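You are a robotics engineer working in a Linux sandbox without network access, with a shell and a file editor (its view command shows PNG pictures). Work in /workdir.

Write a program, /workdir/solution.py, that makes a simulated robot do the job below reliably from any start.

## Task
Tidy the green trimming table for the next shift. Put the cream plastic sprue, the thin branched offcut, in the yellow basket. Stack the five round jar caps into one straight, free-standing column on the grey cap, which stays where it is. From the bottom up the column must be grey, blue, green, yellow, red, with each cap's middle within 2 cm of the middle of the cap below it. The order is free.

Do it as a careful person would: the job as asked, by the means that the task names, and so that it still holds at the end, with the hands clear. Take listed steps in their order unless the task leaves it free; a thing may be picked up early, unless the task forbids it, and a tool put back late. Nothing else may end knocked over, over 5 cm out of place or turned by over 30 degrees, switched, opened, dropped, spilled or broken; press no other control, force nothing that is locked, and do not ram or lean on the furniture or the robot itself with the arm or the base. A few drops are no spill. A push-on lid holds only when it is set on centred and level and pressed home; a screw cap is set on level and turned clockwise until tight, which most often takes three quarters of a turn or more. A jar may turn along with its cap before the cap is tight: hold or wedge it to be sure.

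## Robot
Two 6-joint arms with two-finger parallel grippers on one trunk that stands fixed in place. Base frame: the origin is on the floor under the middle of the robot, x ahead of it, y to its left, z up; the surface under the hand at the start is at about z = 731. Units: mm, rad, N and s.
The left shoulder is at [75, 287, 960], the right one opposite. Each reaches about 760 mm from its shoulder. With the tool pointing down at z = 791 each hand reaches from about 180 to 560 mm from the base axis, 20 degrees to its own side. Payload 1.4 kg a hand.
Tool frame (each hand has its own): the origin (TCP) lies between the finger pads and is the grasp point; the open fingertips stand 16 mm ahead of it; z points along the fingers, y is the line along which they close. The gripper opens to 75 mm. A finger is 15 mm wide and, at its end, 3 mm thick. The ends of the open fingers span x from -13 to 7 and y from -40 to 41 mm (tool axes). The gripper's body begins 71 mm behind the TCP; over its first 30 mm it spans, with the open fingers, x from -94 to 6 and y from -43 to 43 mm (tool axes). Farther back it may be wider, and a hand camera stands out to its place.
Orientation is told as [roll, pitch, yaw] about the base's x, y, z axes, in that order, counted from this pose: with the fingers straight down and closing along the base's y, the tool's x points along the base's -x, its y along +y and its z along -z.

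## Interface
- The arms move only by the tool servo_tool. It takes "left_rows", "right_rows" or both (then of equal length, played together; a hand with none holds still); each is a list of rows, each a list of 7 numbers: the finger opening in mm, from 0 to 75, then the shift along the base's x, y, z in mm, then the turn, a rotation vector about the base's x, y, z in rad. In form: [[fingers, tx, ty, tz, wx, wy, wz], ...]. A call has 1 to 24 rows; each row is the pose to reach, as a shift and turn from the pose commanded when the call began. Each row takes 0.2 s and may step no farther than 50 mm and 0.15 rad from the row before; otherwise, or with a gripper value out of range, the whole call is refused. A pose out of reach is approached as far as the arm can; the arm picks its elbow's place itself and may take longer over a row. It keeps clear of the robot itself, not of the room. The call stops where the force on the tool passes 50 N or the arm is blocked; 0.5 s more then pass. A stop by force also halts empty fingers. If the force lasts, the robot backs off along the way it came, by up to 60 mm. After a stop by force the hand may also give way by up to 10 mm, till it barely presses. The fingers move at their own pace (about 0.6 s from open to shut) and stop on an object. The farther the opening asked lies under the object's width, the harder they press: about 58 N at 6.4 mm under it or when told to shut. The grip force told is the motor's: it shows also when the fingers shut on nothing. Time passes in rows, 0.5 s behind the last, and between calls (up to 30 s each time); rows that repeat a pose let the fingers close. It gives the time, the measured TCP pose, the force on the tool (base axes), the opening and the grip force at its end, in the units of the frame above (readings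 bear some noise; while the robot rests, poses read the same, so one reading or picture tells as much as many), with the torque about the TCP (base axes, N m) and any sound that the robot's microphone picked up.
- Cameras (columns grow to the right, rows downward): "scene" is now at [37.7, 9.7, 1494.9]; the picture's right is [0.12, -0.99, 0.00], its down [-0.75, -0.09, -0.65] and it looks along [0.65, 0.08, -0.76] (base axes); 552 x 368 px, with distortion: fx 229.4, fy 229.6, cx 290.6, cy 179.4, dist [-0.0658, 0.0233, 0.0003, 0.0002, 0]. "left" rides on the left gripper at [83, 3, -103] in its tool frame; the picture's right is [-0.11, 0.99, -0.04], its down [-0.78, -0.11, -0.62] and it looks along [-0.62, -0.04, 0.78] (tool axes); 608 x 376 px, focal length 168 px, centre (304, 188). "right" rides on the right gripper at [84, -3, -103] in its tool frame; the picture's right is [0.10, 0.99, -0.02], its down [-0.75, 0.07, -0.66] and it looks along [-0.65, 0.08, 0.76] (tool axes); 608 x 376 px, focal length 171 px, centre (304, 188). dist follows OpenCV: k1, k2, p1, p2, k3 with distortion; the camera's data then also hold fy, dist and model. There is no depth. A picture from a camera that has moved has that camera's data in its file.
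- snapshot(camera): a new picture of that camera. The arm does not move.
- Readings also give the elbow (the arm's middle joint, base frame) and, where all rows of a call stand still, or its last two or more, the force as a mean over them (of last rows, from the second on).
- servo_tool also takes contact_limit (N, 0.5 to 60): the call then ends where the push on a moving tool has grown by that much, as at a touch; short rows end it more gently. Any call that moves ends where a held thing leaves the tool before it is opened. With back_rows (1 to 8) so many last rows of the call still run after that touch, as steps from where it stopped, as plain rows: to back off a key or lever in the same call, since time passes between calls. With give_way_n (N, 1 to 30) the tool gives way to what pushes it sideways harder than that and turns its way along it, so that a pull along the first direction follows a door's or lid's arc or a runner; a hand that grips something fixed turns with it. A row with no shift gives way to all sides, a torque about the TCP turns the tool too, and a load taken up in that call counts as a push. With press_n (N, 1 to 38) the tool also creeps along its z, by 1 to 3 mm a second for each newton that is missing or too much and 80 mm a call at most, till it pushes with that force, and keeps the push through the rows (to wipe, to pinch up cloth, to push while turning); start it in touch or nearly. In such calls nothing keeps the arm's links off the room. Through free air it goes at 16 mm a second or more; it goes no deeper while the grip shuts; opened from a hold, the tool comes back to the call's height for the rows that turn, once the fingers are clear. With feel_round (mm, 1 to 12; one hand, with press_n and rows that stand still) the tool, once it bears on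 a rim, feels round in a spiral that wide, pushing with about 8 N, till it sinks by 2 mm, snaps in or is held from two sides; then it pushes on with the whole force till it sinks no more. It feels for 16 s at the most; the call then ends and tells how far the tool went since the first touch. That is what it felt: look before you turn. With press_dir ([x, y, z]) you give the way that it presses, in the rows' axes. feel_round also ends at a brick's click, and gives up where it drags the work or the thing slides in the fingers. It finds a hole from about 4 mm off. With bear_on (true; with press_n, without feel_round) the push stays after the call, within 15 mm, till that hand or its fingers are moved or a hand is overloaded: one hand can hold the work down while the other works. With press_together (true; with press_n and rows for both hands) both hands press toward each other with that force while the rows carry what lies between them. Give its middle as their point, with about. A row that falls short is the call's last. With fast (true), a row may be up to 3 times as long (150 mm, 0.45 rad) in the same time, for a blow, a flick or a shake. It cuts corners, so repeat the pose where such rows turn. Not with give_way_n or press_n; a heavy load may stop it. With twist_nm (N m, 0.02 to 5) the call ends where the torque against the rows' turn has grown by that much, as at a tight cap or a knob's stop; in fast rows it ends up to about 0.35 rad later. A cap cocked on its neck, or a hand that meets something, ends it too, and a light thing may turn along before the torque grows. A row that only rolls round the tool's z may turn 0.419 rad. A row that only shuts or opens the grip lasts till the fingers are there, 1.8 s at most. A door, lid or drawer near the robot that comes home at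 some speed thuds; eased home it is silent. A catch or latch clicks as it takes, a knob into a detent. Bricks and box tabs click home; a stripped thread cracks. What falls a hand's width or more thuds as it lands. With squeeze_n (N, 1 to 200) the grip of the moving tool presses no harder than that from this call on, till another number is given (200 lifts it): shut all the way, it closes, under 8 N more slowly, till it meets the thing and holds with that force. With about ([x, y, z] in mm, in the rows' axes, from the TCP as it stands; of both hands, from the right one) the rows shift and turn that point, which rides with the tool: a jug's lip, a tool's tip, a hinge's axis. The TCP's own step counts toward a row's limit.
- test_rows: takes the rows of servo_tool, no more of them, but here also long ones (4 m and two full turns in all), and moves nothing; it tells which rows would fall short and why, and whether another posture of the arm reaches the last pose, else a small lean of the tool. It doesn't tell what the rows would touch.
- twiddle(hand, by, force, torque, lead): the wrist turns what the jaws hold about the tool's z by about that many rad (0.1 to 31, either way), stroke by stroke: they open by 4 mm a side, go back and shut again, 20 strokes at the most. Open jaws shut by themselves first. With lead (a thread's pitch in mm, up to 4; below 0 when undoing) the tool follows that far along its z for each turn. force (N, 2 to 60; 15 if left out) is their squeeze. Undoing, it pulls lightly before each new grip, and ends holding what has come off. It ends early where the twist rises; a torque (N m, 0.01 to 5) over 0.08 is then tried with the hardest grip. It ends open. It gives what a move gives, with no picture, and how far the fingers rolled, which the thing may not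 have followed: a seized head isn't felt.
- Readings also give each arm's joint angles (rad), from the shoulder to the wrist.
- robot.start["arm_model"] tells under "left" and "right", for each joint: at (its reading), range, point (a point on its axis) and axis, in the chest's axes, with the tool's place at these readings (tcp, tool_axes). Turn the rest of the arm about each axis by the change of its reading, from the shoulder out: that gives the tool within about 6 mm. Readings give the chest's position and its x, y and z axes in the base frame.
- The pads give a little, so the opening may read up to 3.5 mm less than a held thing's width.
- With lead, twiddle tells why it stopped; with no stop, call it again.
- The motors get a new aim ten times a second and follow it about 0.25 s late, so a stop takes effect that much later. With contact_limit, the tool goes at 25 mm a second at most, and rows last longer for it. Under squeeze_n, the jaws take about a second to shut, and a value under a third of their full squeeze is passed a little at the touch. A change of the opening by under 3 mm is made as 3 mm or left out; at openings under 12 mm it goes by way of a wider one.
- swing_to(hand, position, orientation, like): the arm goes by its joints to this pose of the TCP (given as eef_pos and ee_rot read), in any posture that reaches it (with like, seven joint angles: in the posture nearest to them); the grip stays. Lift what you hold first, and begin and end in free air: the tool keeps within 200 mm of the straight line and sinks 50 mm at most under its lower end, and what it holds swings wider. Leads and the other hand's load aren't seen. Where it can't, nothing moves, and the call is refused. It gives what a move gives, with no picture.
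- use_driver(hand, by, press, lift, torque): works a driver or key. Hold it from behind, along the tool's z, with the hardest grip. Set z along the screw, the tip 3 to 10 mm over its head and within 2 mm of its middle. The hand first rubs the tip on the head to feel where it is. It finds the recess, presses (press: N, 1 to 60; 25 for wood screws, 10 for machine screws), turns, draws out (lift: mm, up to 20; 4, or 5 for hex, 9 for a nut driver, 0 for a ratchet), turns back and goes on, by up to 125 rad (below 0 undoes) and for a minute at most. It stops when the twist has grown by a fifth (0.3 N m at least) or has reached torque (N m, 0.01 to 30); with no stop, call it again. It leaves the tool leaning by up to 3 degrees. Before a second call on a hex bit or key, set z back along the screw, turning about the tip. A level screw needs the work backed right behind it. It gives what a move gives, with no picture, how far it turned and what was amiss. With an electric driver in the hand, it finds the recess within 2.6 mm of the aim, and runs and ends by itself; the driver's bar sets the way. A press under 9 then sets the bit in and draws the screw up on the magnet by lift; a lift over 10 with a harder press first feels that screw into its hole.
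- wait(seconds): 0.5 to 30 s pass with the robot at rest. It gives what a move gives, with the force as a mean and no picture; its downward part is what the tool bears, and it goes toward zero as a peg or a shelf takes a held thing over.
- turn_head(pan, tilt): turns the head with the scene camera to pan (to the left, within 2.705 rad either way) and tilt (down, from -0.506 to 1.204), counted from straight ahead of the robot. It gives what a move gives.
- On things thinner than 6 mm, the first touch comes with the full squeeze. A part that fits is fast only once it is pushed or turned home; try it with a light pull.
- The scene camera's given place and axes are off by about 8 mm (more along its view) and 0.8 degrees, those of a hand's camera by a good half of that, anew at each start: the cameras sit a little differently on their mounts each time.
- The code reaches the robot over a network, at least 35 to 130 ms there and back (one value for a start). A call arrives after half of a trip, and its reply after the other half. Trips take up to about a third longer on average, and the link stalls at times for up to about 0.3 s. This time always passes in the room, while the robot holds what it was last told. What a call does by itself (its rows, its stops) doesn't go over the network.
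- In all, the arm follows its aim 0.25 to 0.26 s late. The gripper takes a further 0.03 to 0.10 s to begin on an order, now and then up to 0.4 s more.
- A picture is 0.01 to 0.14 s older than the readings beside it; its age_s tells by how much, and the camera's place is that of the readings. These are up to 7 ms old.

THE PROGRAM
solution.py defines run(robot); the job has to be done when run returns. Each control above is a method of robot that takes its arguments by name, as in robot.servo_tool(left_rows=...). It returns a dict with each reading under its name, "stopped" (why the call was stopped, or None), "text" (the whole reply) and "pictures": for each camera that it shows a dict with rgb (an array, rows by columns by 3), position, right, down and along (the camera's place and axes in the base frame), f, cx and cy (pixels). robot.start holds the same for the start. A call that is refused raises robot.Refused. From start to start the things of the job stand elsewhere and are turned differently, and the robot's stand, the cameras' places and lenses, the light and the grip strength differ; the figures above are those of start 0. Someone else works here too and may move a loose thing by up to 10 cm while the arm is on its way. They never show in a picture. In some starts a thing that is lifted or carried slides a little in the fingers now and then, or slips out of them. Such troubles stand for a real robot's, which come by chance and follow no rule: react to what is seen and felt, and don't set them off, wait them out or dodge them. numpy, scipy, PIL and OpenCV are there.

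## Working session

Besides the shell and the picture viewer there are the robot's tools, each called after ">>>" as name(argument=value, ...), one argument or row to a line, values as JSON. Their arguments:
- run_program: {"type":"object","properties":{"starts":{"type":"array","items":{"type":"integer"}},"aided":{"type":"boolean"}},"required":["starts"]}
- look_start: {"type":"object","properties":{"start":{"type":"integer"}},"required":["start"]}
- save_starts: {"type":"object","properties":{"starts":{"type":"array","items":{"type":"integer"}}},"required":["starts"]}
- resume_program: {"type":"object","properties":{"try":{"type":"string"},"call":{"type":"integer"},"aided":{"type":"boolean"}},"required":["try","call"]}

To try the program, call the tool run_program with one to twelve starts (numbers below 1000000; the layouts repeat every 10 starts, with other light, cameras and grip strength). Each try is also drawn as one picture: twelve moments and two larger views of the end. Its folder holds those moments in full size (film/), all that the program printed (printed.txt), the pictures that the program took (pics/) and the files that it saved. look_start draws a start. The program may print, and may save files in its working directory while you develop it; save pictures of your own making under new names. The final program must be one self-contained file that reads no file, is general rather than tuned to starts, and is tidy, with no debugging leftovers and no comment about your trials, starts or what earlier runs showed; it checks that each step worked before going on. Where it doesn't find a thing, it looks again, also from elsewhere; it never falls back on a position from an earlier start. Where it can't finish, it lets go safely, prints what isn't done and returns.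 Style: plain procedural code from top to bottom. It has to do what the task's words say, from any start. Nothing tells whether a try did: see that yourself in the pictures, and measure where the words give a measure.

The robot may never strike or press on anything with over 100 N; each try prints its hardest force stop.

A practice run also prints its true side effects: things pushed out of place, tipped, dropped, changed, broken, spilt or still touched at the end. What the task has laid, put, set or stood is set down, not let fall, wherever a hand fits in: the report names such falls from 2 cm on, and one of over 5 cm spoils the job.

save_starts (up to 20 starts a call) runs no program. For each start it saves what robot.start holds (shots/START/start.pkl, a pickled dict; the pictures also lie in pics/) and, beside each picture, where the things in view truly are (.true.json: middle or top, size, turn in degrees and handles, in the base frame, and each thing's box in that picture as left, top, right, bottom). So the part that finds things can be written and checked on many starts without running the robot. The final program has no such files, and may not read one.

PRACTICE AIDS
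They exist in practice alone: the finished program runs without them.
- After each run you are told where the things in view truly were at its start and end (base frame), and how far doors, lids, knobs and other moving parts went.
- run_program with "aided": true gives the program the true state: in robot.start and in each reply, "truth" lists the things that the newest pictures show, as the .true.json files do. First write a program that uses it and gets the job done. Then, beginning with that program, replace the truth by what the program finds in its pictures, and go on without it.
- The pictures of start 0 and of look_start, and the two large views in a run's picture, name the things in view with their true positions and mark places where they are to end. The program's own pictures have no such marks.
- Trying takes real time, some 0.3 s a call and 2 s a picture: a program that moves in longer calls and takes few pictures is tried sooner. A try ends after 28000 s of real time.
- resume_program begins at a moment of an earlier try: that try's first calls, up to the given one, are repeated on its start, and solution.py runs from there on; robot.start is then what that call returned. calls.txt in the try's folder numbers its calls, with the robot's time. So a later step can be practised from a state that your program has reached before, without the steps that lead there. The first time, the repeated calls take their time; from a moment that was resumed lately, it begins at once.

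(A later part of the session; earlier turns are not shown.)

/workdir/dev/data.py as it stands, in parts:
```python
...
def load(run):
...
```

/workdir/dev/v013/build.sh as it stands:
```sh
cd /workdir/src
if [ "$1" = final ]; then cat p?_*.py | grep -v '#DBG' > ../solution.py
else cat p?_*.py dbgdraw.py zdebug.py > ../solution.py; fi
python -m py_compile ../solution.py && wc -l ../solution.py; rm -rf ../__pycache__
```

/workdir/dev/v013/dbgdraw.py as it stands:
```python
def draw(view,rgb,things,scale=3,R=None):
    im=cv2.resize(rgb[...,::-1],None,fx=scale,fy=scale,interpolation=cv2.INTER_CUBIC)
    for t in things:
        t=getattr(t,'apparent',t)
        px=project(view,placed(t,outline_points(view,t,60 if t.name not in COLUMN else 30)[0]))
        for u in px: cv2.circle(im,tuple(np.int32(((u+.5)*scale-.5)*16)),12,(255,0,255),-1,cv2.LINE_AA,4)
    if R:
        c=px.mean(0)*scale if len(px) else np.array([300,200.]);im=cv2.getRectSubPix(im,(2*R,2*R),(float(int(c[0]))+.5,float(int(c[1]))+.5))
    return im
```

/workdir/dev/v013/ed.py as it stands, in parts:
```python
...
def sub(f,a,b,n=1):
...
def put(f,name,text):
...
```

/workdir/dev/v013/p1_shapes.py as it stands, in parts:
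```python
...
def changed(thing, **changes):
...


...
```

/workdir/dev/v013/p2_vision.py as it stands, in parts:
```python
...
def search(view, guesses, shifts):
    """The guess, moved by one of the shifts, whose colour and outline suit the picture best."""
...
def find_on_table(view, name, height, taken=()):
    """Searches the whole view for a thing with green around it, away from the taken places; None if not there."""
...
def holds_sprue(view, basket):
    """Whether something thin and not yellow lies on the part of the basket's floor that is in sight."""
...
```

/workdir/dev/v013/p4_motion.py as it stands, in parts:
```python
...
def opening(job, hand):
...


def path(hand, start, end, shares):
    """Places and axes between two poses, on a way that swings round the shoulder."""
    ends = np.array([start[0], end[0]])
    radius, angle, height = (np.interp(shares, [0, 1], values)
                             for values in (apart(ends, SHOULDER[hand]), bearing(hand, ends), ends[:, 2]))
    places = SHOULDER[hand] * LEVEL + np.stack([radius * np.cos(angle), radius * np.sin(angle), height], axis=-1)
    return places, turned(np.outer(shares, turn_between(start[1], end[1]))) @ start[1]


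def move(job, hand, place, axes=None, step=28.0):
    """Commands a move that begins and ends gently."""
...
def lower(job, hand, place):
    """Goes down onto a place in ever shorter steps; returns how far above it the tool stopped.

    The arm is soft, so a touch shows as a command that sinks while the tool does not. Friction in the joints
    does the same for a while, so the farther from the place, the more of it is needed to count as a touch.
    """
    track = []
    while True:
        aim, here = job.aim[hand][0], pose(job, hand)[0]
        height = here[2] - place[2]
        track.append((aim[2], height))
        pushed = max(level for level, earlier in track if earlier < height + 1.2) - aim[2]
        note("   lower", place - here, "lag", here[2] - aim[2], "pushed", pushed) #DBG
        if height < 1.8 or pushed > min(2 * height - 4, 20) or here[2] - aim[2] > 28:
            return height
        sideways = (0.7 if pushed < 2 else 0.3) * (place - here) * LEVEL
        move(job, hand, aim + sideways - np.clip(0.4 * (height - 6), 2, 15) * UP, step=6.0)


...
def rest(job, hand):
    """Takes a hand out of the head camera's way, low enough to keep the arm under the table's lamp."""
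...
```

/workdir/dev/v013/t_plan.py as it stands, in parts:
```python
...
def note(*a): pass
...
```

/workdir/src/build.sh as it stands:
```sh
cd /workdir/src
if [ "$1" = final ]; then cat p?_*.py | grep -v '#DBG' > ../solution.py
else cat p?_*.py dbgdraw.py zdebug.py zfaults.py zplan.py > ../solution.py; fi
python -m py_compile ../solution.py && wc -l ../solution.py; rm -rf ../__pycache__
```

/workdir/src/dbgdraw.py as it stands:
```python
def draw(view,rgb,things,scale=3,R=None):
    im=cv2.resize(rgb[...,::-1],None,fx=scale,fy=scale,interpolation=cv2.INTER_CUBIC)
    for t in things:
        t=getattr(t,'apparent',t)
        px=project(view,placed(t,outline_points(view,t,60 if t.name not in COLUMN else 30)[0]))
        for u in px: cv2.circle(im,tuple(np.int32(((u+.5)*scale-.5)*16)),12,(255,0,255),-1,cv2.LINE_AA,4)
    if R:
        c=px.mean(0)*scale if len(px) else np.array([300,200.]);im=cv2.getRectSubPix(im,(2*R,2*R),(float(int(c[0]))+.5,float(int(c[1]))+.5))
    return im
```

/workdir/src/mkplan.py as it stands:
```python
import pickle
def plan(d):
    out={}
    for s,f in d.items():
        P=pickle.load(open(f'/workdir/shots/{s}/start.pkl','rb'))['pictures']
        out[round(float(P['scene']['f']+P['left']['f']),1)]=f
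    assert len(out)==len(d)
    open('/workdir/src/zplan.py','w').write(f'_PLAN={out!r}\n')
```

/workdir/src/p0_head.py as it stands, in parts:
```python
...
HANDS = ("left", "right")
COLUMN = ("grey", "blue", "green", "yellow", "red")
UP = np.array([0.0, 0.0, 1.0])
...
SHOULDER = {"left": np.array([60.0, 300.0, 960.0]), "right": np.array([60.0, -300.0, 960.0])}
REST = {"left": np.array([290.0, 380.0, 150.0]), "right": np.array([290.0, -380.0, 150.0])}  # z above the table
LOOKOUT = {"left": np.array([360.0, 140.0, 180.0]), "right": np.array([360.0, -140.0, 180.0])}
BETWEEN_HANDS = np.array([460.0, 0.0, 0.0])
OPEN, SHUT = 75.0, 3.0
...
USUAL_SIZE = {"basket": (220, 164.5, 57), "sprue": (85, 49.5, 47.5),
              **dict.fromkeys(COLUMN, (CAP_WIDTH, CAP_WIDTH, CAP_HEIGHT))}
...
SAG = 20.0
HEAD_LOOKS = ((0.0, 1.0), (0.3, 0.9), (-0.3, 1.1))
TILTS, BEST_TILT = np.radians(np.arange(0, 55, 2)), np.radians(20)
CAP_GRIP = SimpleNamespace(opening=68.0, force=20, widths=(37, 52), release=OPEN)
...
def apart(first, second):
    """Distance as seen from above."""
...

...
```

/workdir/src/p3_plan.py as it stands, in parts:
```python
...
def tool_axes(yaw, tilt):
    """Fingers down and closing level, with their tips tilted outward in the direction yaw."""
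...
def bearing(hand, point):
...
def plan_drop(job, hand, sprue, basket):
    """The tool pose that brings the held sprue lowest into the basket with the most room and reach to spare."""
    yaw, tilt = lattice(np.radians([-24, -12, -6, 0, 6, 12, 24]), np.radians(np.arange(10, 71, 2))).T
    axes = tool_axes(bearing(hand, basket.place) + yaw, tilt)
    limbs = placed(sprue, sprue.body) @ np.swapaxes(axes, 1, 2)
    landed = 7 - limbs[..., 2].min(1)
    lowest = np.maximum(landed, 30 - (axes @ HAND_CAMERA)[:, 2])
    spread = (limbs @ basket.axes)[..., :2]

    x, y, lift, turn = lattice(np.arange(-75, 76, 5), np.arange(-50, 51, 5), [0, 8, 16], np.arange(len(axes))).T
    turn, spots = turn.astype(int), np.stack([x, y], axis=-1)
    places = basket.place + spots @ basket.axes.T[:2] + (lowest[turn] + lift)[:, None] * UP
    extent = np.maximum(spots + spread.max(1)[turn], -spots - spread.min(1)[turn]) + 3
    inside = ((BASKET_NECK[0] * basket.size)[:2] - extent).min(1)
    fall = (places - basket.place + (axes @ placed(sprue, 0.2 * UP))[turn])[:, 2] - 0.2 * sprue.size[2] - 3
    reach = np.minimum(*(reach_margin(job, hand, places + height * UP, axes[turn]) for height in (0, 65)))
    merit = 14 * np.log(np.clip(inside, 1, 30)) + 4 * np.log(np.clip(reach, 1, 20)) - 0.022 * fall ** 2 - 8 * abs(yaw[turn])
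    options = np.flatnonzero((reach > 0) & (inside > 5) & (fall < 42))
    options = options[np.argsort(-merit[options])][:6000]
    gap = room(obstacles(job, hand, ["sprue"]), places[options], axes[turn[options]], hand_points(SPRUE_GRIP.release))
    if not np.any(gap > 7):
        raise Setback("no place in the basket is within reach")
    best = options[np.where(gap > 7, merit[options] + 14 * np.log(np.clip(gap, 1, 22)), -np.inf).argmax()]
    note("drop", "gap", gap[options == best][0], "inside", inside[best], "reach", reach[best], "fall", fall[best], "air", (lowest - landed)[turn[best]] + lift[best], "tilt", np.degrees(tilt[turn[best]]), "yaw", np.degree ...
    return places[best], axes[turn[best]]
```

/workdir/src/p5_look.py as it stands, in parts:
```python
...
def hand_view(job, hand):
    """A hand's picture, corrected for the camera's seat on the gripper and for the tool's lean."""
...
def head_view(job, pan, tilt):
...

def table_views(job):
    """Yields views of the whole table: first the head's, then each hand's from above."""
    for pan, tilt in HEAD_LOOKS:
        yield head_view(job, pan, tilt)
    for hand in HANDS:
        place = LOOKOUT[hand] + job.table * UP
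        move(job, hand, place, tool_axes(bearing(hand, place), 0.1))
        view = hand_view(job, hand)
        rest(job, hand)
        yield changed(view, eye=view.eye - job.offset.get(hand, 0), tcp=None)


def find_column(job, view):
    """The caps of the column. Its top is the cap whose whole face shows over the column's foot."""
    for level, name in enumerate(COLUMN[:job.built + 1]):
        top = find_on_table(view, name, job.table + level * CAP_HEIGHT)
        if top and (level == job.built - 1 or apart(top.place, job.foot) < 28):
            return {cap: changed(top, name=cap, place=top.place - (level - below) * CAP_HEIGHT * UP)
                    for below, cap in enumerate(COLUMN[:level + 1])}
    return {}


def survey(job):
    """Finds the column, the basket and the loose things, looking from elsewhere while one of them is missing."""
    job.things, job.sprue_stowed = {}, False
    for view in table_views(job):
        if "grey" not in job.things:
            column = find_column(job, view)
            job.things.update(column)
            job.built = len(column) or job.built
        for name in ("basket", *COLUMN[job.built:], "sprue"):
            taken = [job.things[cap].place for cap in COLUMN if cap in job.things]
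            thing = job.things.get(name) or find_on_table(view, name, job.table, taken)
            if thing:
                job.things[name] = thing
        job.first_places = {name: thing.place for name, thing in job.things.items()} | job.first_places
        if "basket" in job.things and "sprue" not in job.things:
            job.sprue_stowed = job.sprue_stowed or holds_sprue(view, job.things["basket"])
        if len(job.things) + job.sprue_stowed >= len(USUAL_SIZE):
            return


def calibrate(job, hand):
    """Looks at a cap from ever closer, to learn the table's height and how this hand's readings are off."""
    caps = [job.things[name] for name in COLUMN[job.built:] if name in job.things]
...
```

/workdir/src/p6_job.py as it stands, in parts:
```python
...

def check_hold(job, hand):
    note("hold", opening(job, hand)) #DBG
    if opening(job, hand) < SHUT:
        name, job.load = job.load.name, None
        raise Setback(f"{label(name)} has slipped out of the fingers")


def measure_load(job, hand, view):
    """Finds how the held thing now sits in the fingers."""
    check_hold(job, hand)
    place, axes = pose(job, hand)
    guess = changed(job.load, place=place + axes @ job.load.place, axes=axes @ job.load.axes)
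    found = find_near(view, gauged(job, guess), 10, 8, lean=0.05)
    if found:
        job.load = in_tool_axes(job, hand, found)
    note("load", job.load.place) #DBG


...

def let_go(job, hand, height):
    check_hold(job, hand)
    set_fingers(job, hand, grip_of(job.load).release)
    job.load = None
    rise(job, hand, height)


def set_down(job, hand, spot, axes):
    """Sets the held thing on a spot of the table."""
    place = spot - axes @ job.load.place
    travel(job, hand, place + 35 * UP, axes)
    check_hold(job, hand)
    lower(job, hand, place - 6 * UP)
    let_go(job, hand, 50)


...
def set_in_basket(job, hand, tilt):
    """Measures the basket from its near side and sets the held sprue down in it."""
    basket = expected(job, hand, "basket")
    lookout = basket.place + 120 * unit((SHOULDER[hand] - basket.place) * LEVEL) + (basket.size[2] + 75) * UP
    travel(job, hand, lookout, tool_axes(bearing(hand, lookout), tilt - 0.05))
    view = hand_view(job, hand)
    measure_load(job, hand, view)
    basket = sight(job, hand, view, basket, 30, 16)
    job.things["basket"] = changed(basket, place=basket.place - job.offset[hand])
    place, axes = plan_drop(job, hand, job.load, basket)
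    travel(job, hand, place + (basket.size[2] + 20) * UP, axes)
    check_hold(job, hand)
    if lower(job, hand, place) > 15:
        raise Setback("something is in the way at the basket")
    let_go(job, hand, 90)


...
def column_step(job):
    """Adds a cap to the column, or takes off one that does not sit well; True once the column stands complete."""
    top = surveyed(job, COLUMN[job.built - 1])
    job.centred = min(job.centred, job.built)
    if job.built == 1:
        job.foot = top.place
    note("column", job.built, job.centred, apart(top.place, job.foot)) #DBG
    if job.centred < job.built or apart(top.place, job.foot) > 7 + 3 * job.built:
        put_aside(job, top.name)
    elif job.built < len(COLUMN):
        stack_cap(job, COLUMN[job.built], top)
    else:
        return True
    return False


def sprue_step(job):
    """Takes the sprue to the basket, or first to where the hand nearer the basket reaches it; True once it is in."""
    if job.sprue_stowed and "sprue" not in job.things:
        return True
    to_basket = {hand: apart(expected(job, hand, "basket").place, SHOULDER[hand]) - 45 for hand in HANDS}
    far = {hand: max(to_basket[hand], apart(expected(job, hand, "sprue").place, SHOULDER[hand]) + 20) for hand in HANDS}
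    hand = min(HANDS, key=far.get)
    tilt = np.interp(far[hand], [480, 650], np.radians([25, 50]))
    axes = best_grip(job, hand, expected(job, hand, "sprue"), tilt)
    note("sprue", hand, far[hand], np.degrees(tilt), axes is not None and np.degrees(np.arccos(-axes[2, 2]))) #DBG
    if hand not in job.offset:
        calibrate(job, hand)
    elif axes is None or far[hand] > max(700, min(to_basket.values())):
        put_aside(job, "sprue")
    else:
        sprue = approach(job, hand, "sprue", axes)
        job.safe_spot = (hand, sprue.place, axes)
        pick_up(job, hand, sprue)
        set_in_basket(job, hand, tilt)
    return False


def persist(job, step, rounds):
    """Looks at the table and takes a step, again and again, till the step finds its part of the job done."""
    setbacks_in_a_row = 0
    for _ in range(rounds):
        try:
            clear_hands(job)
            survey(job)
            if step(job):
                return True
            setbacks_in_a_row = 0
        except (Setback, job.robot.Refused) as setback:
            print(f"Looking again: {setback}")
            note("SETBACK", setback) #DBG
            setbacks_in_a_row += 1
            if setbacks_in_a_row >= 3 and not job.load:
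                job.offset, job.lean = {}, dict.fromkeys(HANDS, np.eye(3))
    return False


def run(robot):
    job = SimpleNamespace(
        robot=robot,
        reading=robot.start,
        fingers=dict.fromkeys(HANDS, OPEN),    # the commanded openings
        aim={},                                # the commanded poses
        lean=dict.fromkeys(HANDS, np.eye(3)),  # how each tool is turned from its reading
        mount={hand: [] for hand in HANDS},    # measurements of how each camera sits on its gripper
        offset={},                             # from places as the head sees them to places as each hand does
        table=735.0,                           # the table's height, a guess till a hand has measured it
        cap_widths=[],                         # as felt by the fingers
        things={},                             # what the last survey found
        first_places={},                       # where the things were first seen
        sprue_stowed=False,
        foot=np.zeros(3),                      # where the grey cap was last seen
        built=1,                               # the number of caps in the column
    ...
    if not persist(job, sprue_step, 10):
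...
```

```bash
cd /workdir/src && python - <<'E'
from ed import *
put('p5_look.py','survey','''
def survey(job):
    """Finds the column, the basket and the loose things, looking from elsewhere while one of them is missing."""
    job.things, job.sprue_stowed = {}, False
    for view in table_views(job):
        if "grey" not in job.things:
            column = find_column(job, view)
            job.things.update(column)
            job.built = len(column) or job.built
        for name in (*COLUMN[job.built:], "sprue"):
            taken = [job.things[cap].place for cap in COLUMN if cap in job.things]
            thing = job.things.get(name) or find_on_table(view, name, job.table, taken)
            if thing:
                job.things[name] = thing
        basket = find_on_table(view, "basket", job.table)
        if basket:
            job.things.setdefault("basket", basket)
            job.sprue_stowed = "sprue" not in job.things and (job.sprue_stowed or holds_sprue(view, basket))
        job.first_places = {name: thing.place for name, thing in job.things.items()} | job.first_places
        if len(job.things) + job.sprue_stowed >= len(USUAL_SIZE):
            return
''')
sub('p5_look.py','apart(top.place, job.foot) < 28','apart(top.place, job.tops[0]) < 28')
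put('p5_look.py','table_views','''
def table_views(job):
    """Yields views of the whole table: first the head's, then each hand's from above."""
    for pan, tilt in HEAD_LOOKS:
        yield head_view(job, pan, tilt)
    for hand in HANDS:
        views = []
        for ahead, tilt in HAND_LOOKS:
            place = np.array([ahead, 0.45 * SHOULDER[hand][1], job.table + 180])
            move(job, hand, place, tool_axes(bearing(hand, place), tilt))
            views.append(hand_view(job, hand))
        rest(job, hand)
        for view in views:
            yield changed(view, eye=view.eye - job.offset.get(hand, 0), tcp=None)
''')
sub('p0_head.py','''LOOKOUT = {"left": np.array([360.0, 140.0, 180.0]), "right": np.array([360.0, -140.0, 180.0])}
''','')
sub('p0_head.py','''HEAD_LOOKS = ((0.0, 1.0), (0.3, 0.9), (-0.3, 1.1))
''','''HEAD_LOOKS = ((0.0, 1.0), (0.3, 0.9), (-0.3, 1.1))  # pan, tilt
HAND_LOOKS = ((360.0, 0.1), (520.0, 0.6))  # x, tilt
''')
sub('p6_job.py','''    if job.built == 1:
        job.foot = top.place
    note("column", job.built, job.centred, apart(top.place, job.foot)) #DBG
    if job.centred < job.built or apart(top.place, job.foot) > 7 + 3 * job.built:''','''    job.tops[job.built - 1:] = [top.place]
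    note("column", job.built, job.centred, apart(top.place, job.tops[-2:][0]), apart(top.place, job.tops[0])) #DBG
    if job.built > 1 and (job.centred < job.built or apart(*job.tops[-2:]) > 11):''')
sub('p6_job.py','''        foot=np.zeros(3),                      # where the grey cap was last seen''','''        tops=[np.zeros(3)],                    # where each cap of the column was last seen as its top''')
sub('p6_job.py','''    if job.sprue_stowed and "sprue" not in job.things:''','''    if job.sprue_stowed and "sprue" not in job.things:''')
# the hold is checked at each step down
s=open('p6_job.py').read()
import re
m=re.search(r'def check_hold.*?\n\n\n',s,flags=re.S); open('p6_job.py','w').write(s.replace(m.group(0),''))
sub('p4_motion.py','def path(',m.group(0)+'def path(')
sub('p4_motion.py','''    note("hold", opening(job, hand)) #DBG
    if opening(job, hand) < SHUT:''','''    if job.load and opening(job, hand) < SHUT:''')
sub('p4_motion.py','''    while True:
        aim, here''','''    while True:
        check_hold(job, hand)
        aim, here''')
sub('p6_job.py','''def let_go(job, hand, height):
    check_hold(job, hand)
''','''def let_go(job, hand, height):
''')
sub('p6_job.py','''    check_hold(job, hand)
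    lower(job, hand, place - 6 * UP)''','''    lower(job, hand, place - 6 * UP)''')
sub('p6_job.py','''    check_hold(job, hand)
    if lower(job, hand, place) > 15:''','''    if lower(job, hand, place) > 15:''')
sub('p6_job.py','''    note("load", job.load.place) #DBG''','''    note("load", job.load.place, opening(job, hand)) #DBG''')
sub('p3_plan.py','''    note("drop",''','''    __import__("pickle").dump((hand, job.lean, job.offset, *[{k: v for k, v in vars(t).items() if k != "outline"} for t in (sprue, basket, *job.things.values())]), open("drop.pkl", "wb")) #DBG
    note("drop",''')
E
cat t_plan.py | head -40; grep -h "^\S* drop" /workdir/runs/01[2345]_start*2/notes.txt
```

```text
import sys,time,glob,json;sys.path.insert(0,'/workdir/dev')
for f in sorted(glob.glob('/workdir/src/p?_*.py')): exec(open(f).read())
from data import *
def note(*a): pass
def mkjob(s):
    f=[x for x in glob.glob(f'/workdir/shots/{s}/**/*.true.json',recursive=True) if 'scene' in x][0]
    T=dict(zip(NAMES,json.load(open(f))['things']))
    job=SimpleNamespace(lean=dict.fromkeys(HANDS,np.eye(3)),offset={},built=1,load=None)
    job.things={n:new_thing(n,np.r_[t['centre'][:2],t['foot_top_z'][0]],t['size'],turned(UP*np.radians(t['yaw']))) for n,t in T.items()}
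    job.table=job.things['grey'].place[2];job.first_places={n:t.place for n,t in job.things.items() if n!='grey'}
    return job
if __name__=='__main__':
  for s in range(10):
    job=mkjob(s);print(s,len(free_spots(job,'sprue')),len(free_spots(job,'red')),end=' ');t0=time.time();p=plan_carry(job,'sprue',free_spots(job,'sprue'));print(p and (p.hand,p.goal.round(),round(p.merit)),round(time.time()-t0,1),end=' ');job.things.pop('sprue')
    for k,n in enumerate(COLUMN[1:]):
        g=job.things[COLUMN[k]].place+CAP_HEIGHT*UP;p=plan_carry(job,n,g[None]);print(p and f'{p.hand[0]}{np.degrees(np.arccos(-p.pick[2,2])):.0f}/{p.merit:.0f}',end=' ');job.things[n].place=g
    print()
[49] drop gap 19.4 inside 22.2 reach 8.1 fall 21.8 air 8.0 tilt 64.0 yaw 0.0 20 3260
[38] drop gap 20.8 inside 23.1 reach 10.5 fall 27.5 air 13.7 tilt 66.0 yaw 0.0 14 2165
[37] drop gap 22.0 inside 21.0 reach 11.5 fall 16.3 air 5.5 tilt 64.0 yaw 0.0 10 5174
[83] drop gap 22.0 inside 23.4 reach 9.3 fall 22.7 air 10.8 tilt 64.0 yaw 0.0 28 4358
[133] drop gap 22.0 inside 19.6 reach 10.8 fall 23.0 air 11.4 tilt 64.0 yaw 0.0 37 3764
```

```bash
cd /workdir/src && python - <<'E'
from mkplan import plan
plan({0:[('late','red',(0,0,30)),('late','green',(0,0,20))],
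4:[('blind',)],
2:[('slip','sprue',0.1),('slip','green',0.1),('slip','red',0.3)],
12:[('aside','sprue'),('aside','yellow')],
22:[('slip','blue',0.7),('slip','yellow',0.5)],
6:[('slip','sprue',1.0)]})
E
sh build.sh
```

```text
1023 ../solution.py
```

>>> run_program(
  starts=[0,2,4,6,12,22],
  aided=true,
)

```text
start 0: the program ran to its end; ended at 1096 s after 564 calls; force stops 0; side effects: closure tipped; closure was dropped, not set down; picture: runs/016_start0/film.png
truly, at the start (base frame, mm): sprue middle [558.0, -78.0, 754.0], turned 54.0 degrees; runner basket middle [734.0, 93.0, 760.0], turned -153.0 degrees; jar closure middle [644.0, 265.0, 739.0], turned -88.0 degrees; jar closure middle [485.0, 84.0, 739.0], turned 20.0 degrees; jar closure middle [404.0, -54.0, 739.0], turned 145.0 degrees; jar closure middle [294.0, -106.0, 739.0], turned 61.0 degrees; jar closure middle [408.0, -180.0, 739.0], turned -119.0 degrees
truly, at the end (base frame, mm): sprue middle [700.0, 79.0, 756.0], turned 83.0 degrees; runner basket middle [734.0, 93.0, 760.0], turned -153.0 degrees; jar closure middle [484.0, 78.0, 757.0], turned -111.0 degrees; jar closure middle [487.0, 84.0, 739.0], turned 19.0 degrees; jar closure middle [482.0, 78.0, 774.0], turned 157.0 degrees; jar closure middle [478.0, 73.0, 791.0], turned 94.0 degrees; jar closure middle [456.0, 41.0, 754.0], turned -41.0 degrees; table two lamp switch middle [392.0, -631.0, 790.0], turned to 0.0 degrees (shut 0.0, open 90.0); first piece clipboard middle [509.0, -571.0, 1031.0], turned -134.0 degrees; work sheet clipboard middle [685.0, -388.0, 1031.0], turned -134.0 degrees
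truly, parts that move: table two lamp switch turns from 0 (shut) to 90 (open) degrees: 0 at the start, 0 to 0 on the way, 0 at the end
FAULT late green (0, 0, 20)
Looking again: the green cap has slipped out of the fingers
FAULT late red (0, 0, 30)
Looking again: the red cap has slipped out of the fingers
Looking again: the red cap is not to be seen
Looking again: the red cap is not to be seen
Looking again: the red cap is not to be seen
Looking again: the red cap is not to be seen
Looking again: the red cap is not to be seen
Looking again: the red cap is not to be seen
Looking again: the red cap is not to be seen
Looking again: the red cap is not to be seen
Looking again: the red cap is not to be seen
Looking again: the red cap is not to be seen
Looking again: the red cap is not to be seen
Looking again: the red cap is not to be seen
Looking again: the red cap is not to be seen
Looking again: the red cap is not to be seen
Looking again: the red cap is not to be seen
Looking again: the red cap is not to be seen
Looking again: the red cap is not to be seen
Not done: only 4 of the 5 caps are stacked.

start 2: the program ran to its end; ended at 491 s after 307 calls; force stops 0; side effects: none; picture: runs/016_start2/film.png
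truly, at the start (base frame, mm): sprue middle [579.0, -69.0, 794.0], turned -68.0 degrees; runner basket middle [791.0, 105.0, 797.0], turned 40.0 degrees; jar closure middle [584.0, 273.0, 779.0], turned -165.0 degrees; jar closure middle [508.0, 114.0, 779.0], turned 110.0 degrees; jar closure middle [453.0, 185.0, 779.0], turned -64.0 degrees; jar closure middle [267.0, -41.0, 779.0], turned -37.0 degrees; jar closure middle [417.0, -70.0, 779.0], turned 158.0 degrees
truly, at the end (base frame, mm): sprue middle [758.0, 78.0, 797.0], turned -42.0 degrees; runner basket middle [790.0, 105.0, 797.0], turned 40.0 degrees; jar closure middle [506.0, 115.0, 797.0], turned 180.0 degrees; jar closure middle [508.0, 113.0, 779.0], turned 110.0 degrees; jar closure middle [504.0, 114.0, 815.0], turned -71.0 degrees; jar closure middle [502.0, 115.0, 833.0], turned 9.0 degrees; jar closure middle [498.0, 118.0, 851.0], turned -179.0 degrees; table two lamp switch middle [420.0, -571.0, 832.0], turned to 0.0 degrees (shut 0.0, open 90.0); first piece clipboard middle [529.0, -503.0, 1082.0], turned -131.0 degrees; work sheet clipboard middle [690.0, -315.0, 1082.0], turned -131.0 degrees
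truly, parts that move: table two lamp switch turns from 0 (shut) to 90 (open) degrees: 0 at the start, 0 to 0 on the way, 0 at the end
FAULT slip sprue 0.1
Looking again: the sprue has slipped out of the fingers
Looking again: the left hand does not see the blue cap where it was
FAULT slip green 0.1
Looking again: the green cap has slipped out of the fingers
FAULT slip red 0.3
Looking again: the red cap has slipped out of the fingers

start 4: the program ran to its end; ended at 635 s after 387 calls; force stops 0; side effects: none; picture: runs/016_start4/film.png
truly, at the start (base frame, mm): sprue middle [482.0, -199.0, 756.0], turned -84.0 degrees; runner basket middle [775.0, 137.0, 761.0], turned 20.0 degrees; jar closure middle [484.0, 189.0, 742.0], turned -70.0 degrees; jar closure middle [585.0, 90.0, 742.0], turned 147.0 degrees; jar closure middle [474.0, 40.0, 742.0], turned -143.0 degrees; jar closure middle [334.0, -23.0, 742.0], turned 116.0 degrees; jar closure middle [376.0, -99.0, 742.0], turned 53.0 degrees; table two lamp switch middle [426.0, -613.0, 792.0], turned to 0.0 degrees (shut 0.0, open 90.0); first piece clipboard middle [538.0, -546.0, 1030.0], turned -131.0 degrees
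truly, at the end (base frame, mm): sprue middle [765.0, 135.0, 759.0], turned -35.0 degrees; runner basket middle [775.0, 137.0, 761.0], turned 20.0 degrees; jar closure middle [585.0, 89.0, 759.0], turned -78.0 degrees; jar closure middle [586.0, 90.0, 742.0], turned 148.0 degrees; jar closure middle [585.0, 88.0, 776.0], turned -132.0 degrees; jar closure middle [586.0, 86.0, 793.0], turned 139.0 degrees; jar closure middle [584.0, 85.0, 810.0], turned 79.0 degrees; table two lamp switch middle [426.0, -613.0, 792.0], turned to 0.0 degrees (shut 0.0, open 90.0); first piece clipboard middle [538.0, -546.0, 1030.0], turned -131.0 degrees; work sheet clipboard middle [702.0, -356.0, 1030.0], turned -131.0 degrees
truly, parts that move: table two lamp switch turns from 0 (shut) to 90 (open) degrees: 0 at the start, 0 to 0 on the way, 0 at the end
Looking again: the right hand does not see the green cap where it was
Looking again: the right hand does not see the green cap where it was

start 6: the program ran to its end; ended at 955 s after 549 calls; force stops 0; side effects: sprue was dropped, not set down; sprue was let fall 10 cm into its place; picture: runs/016_start6/film.png
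truly, at the start (base frame, mm): sprue middle [458.0, -98.0, 765.0], turned -100.0 degrees; runner basket middle [731.0, 45.0, 772.0], turned -71.0 degrees; jar closure middle [583.0, 153.0, 751.0], turned -32.0 degrees; jar closure middle [470.0, 116.0, 751.0], turned -144.0 degrees; jar closure middle [413.0, 28.0, 751.0], turned -145.0 degrees; jar closure middle [347.0, -66.0, 751.0], turned -62.0 degrees; jar closure middle [437.0, -225.0, 751.0], turned -178.0 degrees
truly, at the end (base frame, mm): sprue middle [499.0, 34.0, 756.0], turned 36.0 degrees; runner basket middle [731.0, 45.0, 772.0], turned -71.0 degrees; jar closure middle [468.0, 117.0, 768.0], turned -43.0 degrees; jar closure middle [470.0, 116.0, 751.0], turned -144.0 degrees; jar closure middle [469.0, 118.0, 786.0], turned -132.0 degrees; jar closure middle [467.0, 119.0, 804.0], turned -34.0 degrees; jar closure middle [467.0, 117.0, 822.0], turned -144.0 degrees; table two lamp switch middle [408.0, -633.0, 803.0], turned to -0.0 degrees (shut 0.0, open 90.0); first piece clipboard middle [522.0, -570.0, 1049.0], turned -132.0 degrees; work sheet clipboard middle [691.0, -385.0, 1049.0], turned -132.0 degrees
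truly, parts that move: table two lamp switch turns from 0 (shut) to 90 (open) degrees: -0 at the start, -0 to -0 on the way, -0 at the end
FAULT slip sprue 1.0
Looking again: the sprue has slipped out of the fingers
Looking again: the fingers have missed the sprue
Looking again: the fingers have missed the sprue
Looking again: the fingers have missed the sprue
Looking again: the fingers have missed the sprue
Looking again: the fingers have missed the sprue
Looking again: the fingers have missed the sprue
Not done: the sprue is not in the basket.

start 12: the program ran to its end; ended at 409 s after 288 calls; force stops 0; side effects: none; picture: runs/016_start12/film.png
truly, at the start (base frame, mm): sprue middle [579.0, -69.0, 794.0], turned -68.0 degrees; runner basket middle [791.0, 105.0, 797.0], turned 40.0 degrees; jar closure middle [584.0, 273.0, 779.0], turned -165.0 degrees; jar closure middle [508.0, 114.0, 779.0], turned 110.0 degrees; jar closure middle [453.0, 185.0, 779.0], turned -64.0 degrees; jar closure middle [267.0, -41.0, 779.0], turned -37.0 degrees; jar closure middle [417.0, -70.0, 779.0], turned 158.0 degrees
truly, at the end (base frame, mm): sprue middle [756.0, 81.0, 797.0], turned -48.0 degrees; runner basket middle [791.0, 105.0, 797.0], turned 40.0 degrees; jar closure middle [506.0, 114.0, 797.0], turned 174.0 degrees; jar closure middle [508.0, 114.0, 779.0], turned 110.0 degrees; jar closure middle [504.0, 115.0, 815.0], turned -71.0 degrees; jar closure middle [502.0, 115.0, 833.0], turned 10.0 degrees; jar closure middle [501.0, 117.0, 851.0], turned -179.0 degrees; first piece clipboard middle [529.0, -503.0, 1082.0], turned -131.0 degrees; work sheet clipboard middle [690.0, -315.0, 1082.0], turned -131.0 degrees
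truly, parts that move: table two lamp switch turns from 0 (shut) to 90 (open) degrees: 0 at the start, 0 to 0 on the way, 0 at the end
FAULT aside sprue
FAULT aside yellow

start 22: the program ran to its end; ended at 426 s after 283 calls; force stops 0; side effects: none; picture: runs/016_start22/film.png
truly, at the start (base frame, mm): sprue middle [579.0, -69.0, 794.0], turned -68.0 degrees; runner basket middle [791.0, 105.0, 797.0], turned 40.0 degrees; jar closure middle [584.0, 273.0, 779.0], turned -165.0 degrees; jar closure middle [508.0, 114.0, 779.0], turned 110.0 degrees; jar closure middle [453.0, 185.0, 779.0], turned -64.0 degrees; jar closure middle [267.0, -41.0, 779.0], turned -37.0 degrees; jar closure middle [417.0, -70.0, 779.0], turned 158.0 degrees
truly, at the end (base frame, mm): sprue middle [759.0, 81.0, 797.0], turned -50.0 degrees; runner basket middle [790.0, 105.0, 797.0], turned 40.0 degrees; jar closure middle [510.0, 111.0, 797.0], turned 123.0 degrees; jar closure middle [510.0, 113.0, 779.0], turned 110.0 degrees; jar closure middle [508.0, 112.0, 815.0], turned -70.0 degrees; jar closure middle [508.0, 113.0, 833.0], turned 5.0 degrees; jar closure middle [505.0, 115.0, 851.0], turned 170.0 degrees; table two lamp switch middle [420.0, -571.0, 832.0], turned to 0.0 degrees (shut 0.0, open 90.0); first piece clipboard middle [529.0, -503.0, 1082.0], turned -131.0 degrees; work sheet clipboard middle [690.0, -315.0, 1082.0], turned -131.0 degrees
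truly, parts that move: table two lamp switch turns from 0 (shut) to 90 (open) degrees: 0 at the start, 0 to 0 on the way, 0 at the end
Looking again: the left hand does not see the red cap where it was
FAULT slip blue 0.7
Looking again: the blue cap has slipped out of the fingers
FAULT slip yellow 0.5
Looking again: the yellow cap has slipped out of the fingers
```

```bash
cd /workdir/src && cat > t_drop.py <<'E'
import sys,glob,pickle,os
os.chdir('/tmp')
src=''.join(open(f).read() for f in sorted(glob.glob('/workdir/src/p?_*.py')))
for w in ('0.022','0.04','0.07'):
    G={};exec(src.replace('0.022 * fall',w+' * fall'),G);G['note']=lambda *a:print('  ',*[round(float(x),1) if not isinstance(x,str) else x for x in a[1:-2]])
    print(w)
    for f in sorted(glob.glob('/workdir/runs/016*/drop.pkl')):
        hand,lean,off,*T=pickle.load(open(f,'rb'));S=G['SimpleNamespace'];T=[S(**t) for t in T]
        print(f[14:25],end='');G['plan_drop'](S(lean=lean,offset=off,things={t.name:t for t in T[2:]}),hand,T[0],T[1])
E
python t_drop.py
```

```text
0.022
016_start0/   gap 17.0 inside 27.0 reach 20.5 fall 13.7 air 8.9 tilt 58.0 yaw 12.0
016_start12   gap 20.8 inside 24.9 reach 12.2 fall 24.1 air 10.3 tilt 66.0 yaw 0.0
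016_start2/   gap 19.5 inside 20.6 reach 6.0 fall 25.6 air 13.5 tilt 64.0 yaw 0.0
016_start22   gap 20.8 inside 24.5 reach 11.1 fall 25.2 air 11.3 tilt 66.0 yaw 0.0
016_start4/   gap 18.9 inside 28.4 reach 15.2 fall 10.7 air 0.0 tilt 60.0 yaw 6.0
0.04
016_start0/   gap 11.5 inside 30.1 reach 18.0 fall 5.7 air 0.9 tilt 58.0 yaw 12.0
016_start12   gap 17.2 inside 23.7 reach 7.3 fall 19.0 air 6.7 tilt 64.0 yaw 0.0
016_start2/   gap 13.9 inside 19.1 reach 3.4 fall 20.5 air 9.9 tilt 62.0 yaw 0.0
016_start22   gap 17.4 inside 23.3 reach 6.1 fall 20.1 air 7.6 tilt 64.0 yaw 0.0
016_start4/   gap 18.9 inside 28.4 reach 15.2 fall 10.7 air 0.0 tilt 60.0 yaw 6.0
0.07
016_start0/   gap 12.7 inside 29.4 reach 11.5 fall 4.0 air 0.0 tilt 56.0 yaw 12.0
016_start12   gap 16.6 inside 17.5 reach 3.6 fall 13.9 air 3.1 tilt 62.0 yaw 0.0
016_start2/   gap 9.1 inside 15.6 reach 3.2 fall 15.4 air 6.4 tilt 60.0 yaw -6.0
016_start22   gap 13.8 inside 17.2 reach 5.0 fall 14.9 air 4.0 tilt 62.0 yaw 0.0
016_start4/   gap 18.9 inside 28.4 reach 15.2 fall 10.7 air 0.0 tilt 60.0 yaw 6.0
```

```bash
cd /workdir/src && python - <<'E'
from ed import *
sub('p3_plan.py','''    merit = 14 * np.log(np.clip(inside, 1, 30)) + 4 * np.log(np.clip(reach, 1, 20)) - 0.022 * fall ** 2 - 8 * abs(yaw[turn])
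''','''    merit = 14 * np.log(np.clip(inside, 1, 30)) + 4 * np.log(np.clip(reach, 1, 20)) - 8 * abs(yaw[turn])
    merit -= np.interp(fall, [0, 10, 19, 42], [0, 2, 8, 70])
''')
sub('p6_job.py','''            if setbacks_in_a_row >= 3 and not job.load:
''','''            if setbacks_in_a_row > 5:
                break
            if setbacks_in_a_row >= 3 and not job.load:
''')
E
sed -i "s/for w in ('0.022','0.04','0.07')/for w in ('0.022',)/" t_drop.py; python t_drop.py; python -c "
from mkplan import plan
plan({})"; sh build.sh final; awk 'length>120' ../solution.py | wc -l;  awk 'length>125 {print FILENAME": "FNR": "length}' ../solution.py
```

```text
0.022
016_start0/   gap 17.0 inside 27.0 reach 20.5 fall 13.7 air 8.9 tilt 58.0 yaw 12.0
016_start12   gap 17.2 inside 23.7 reach 7.3 fall 19.0 air 6.7 tilt 64.0 yaw 0.0
016_start2/   gap 13.9 inside 19.1 reach 3.4 fall 20.5 air 9.9 tilt 62.0 yaw 0.0
016_start22   gap 17.4 inside 23.3 reach 6.1 fall 20.1 air 7.6 tilt 64.0 yaw 0.0
016_start4/   gap 18.9 inside 28.4 reach 15.2 fall 10.7 air 0.0 tilt 60.0 yaw 6.0
935 ../solution.py
4
../solution.py: 534: 126
```

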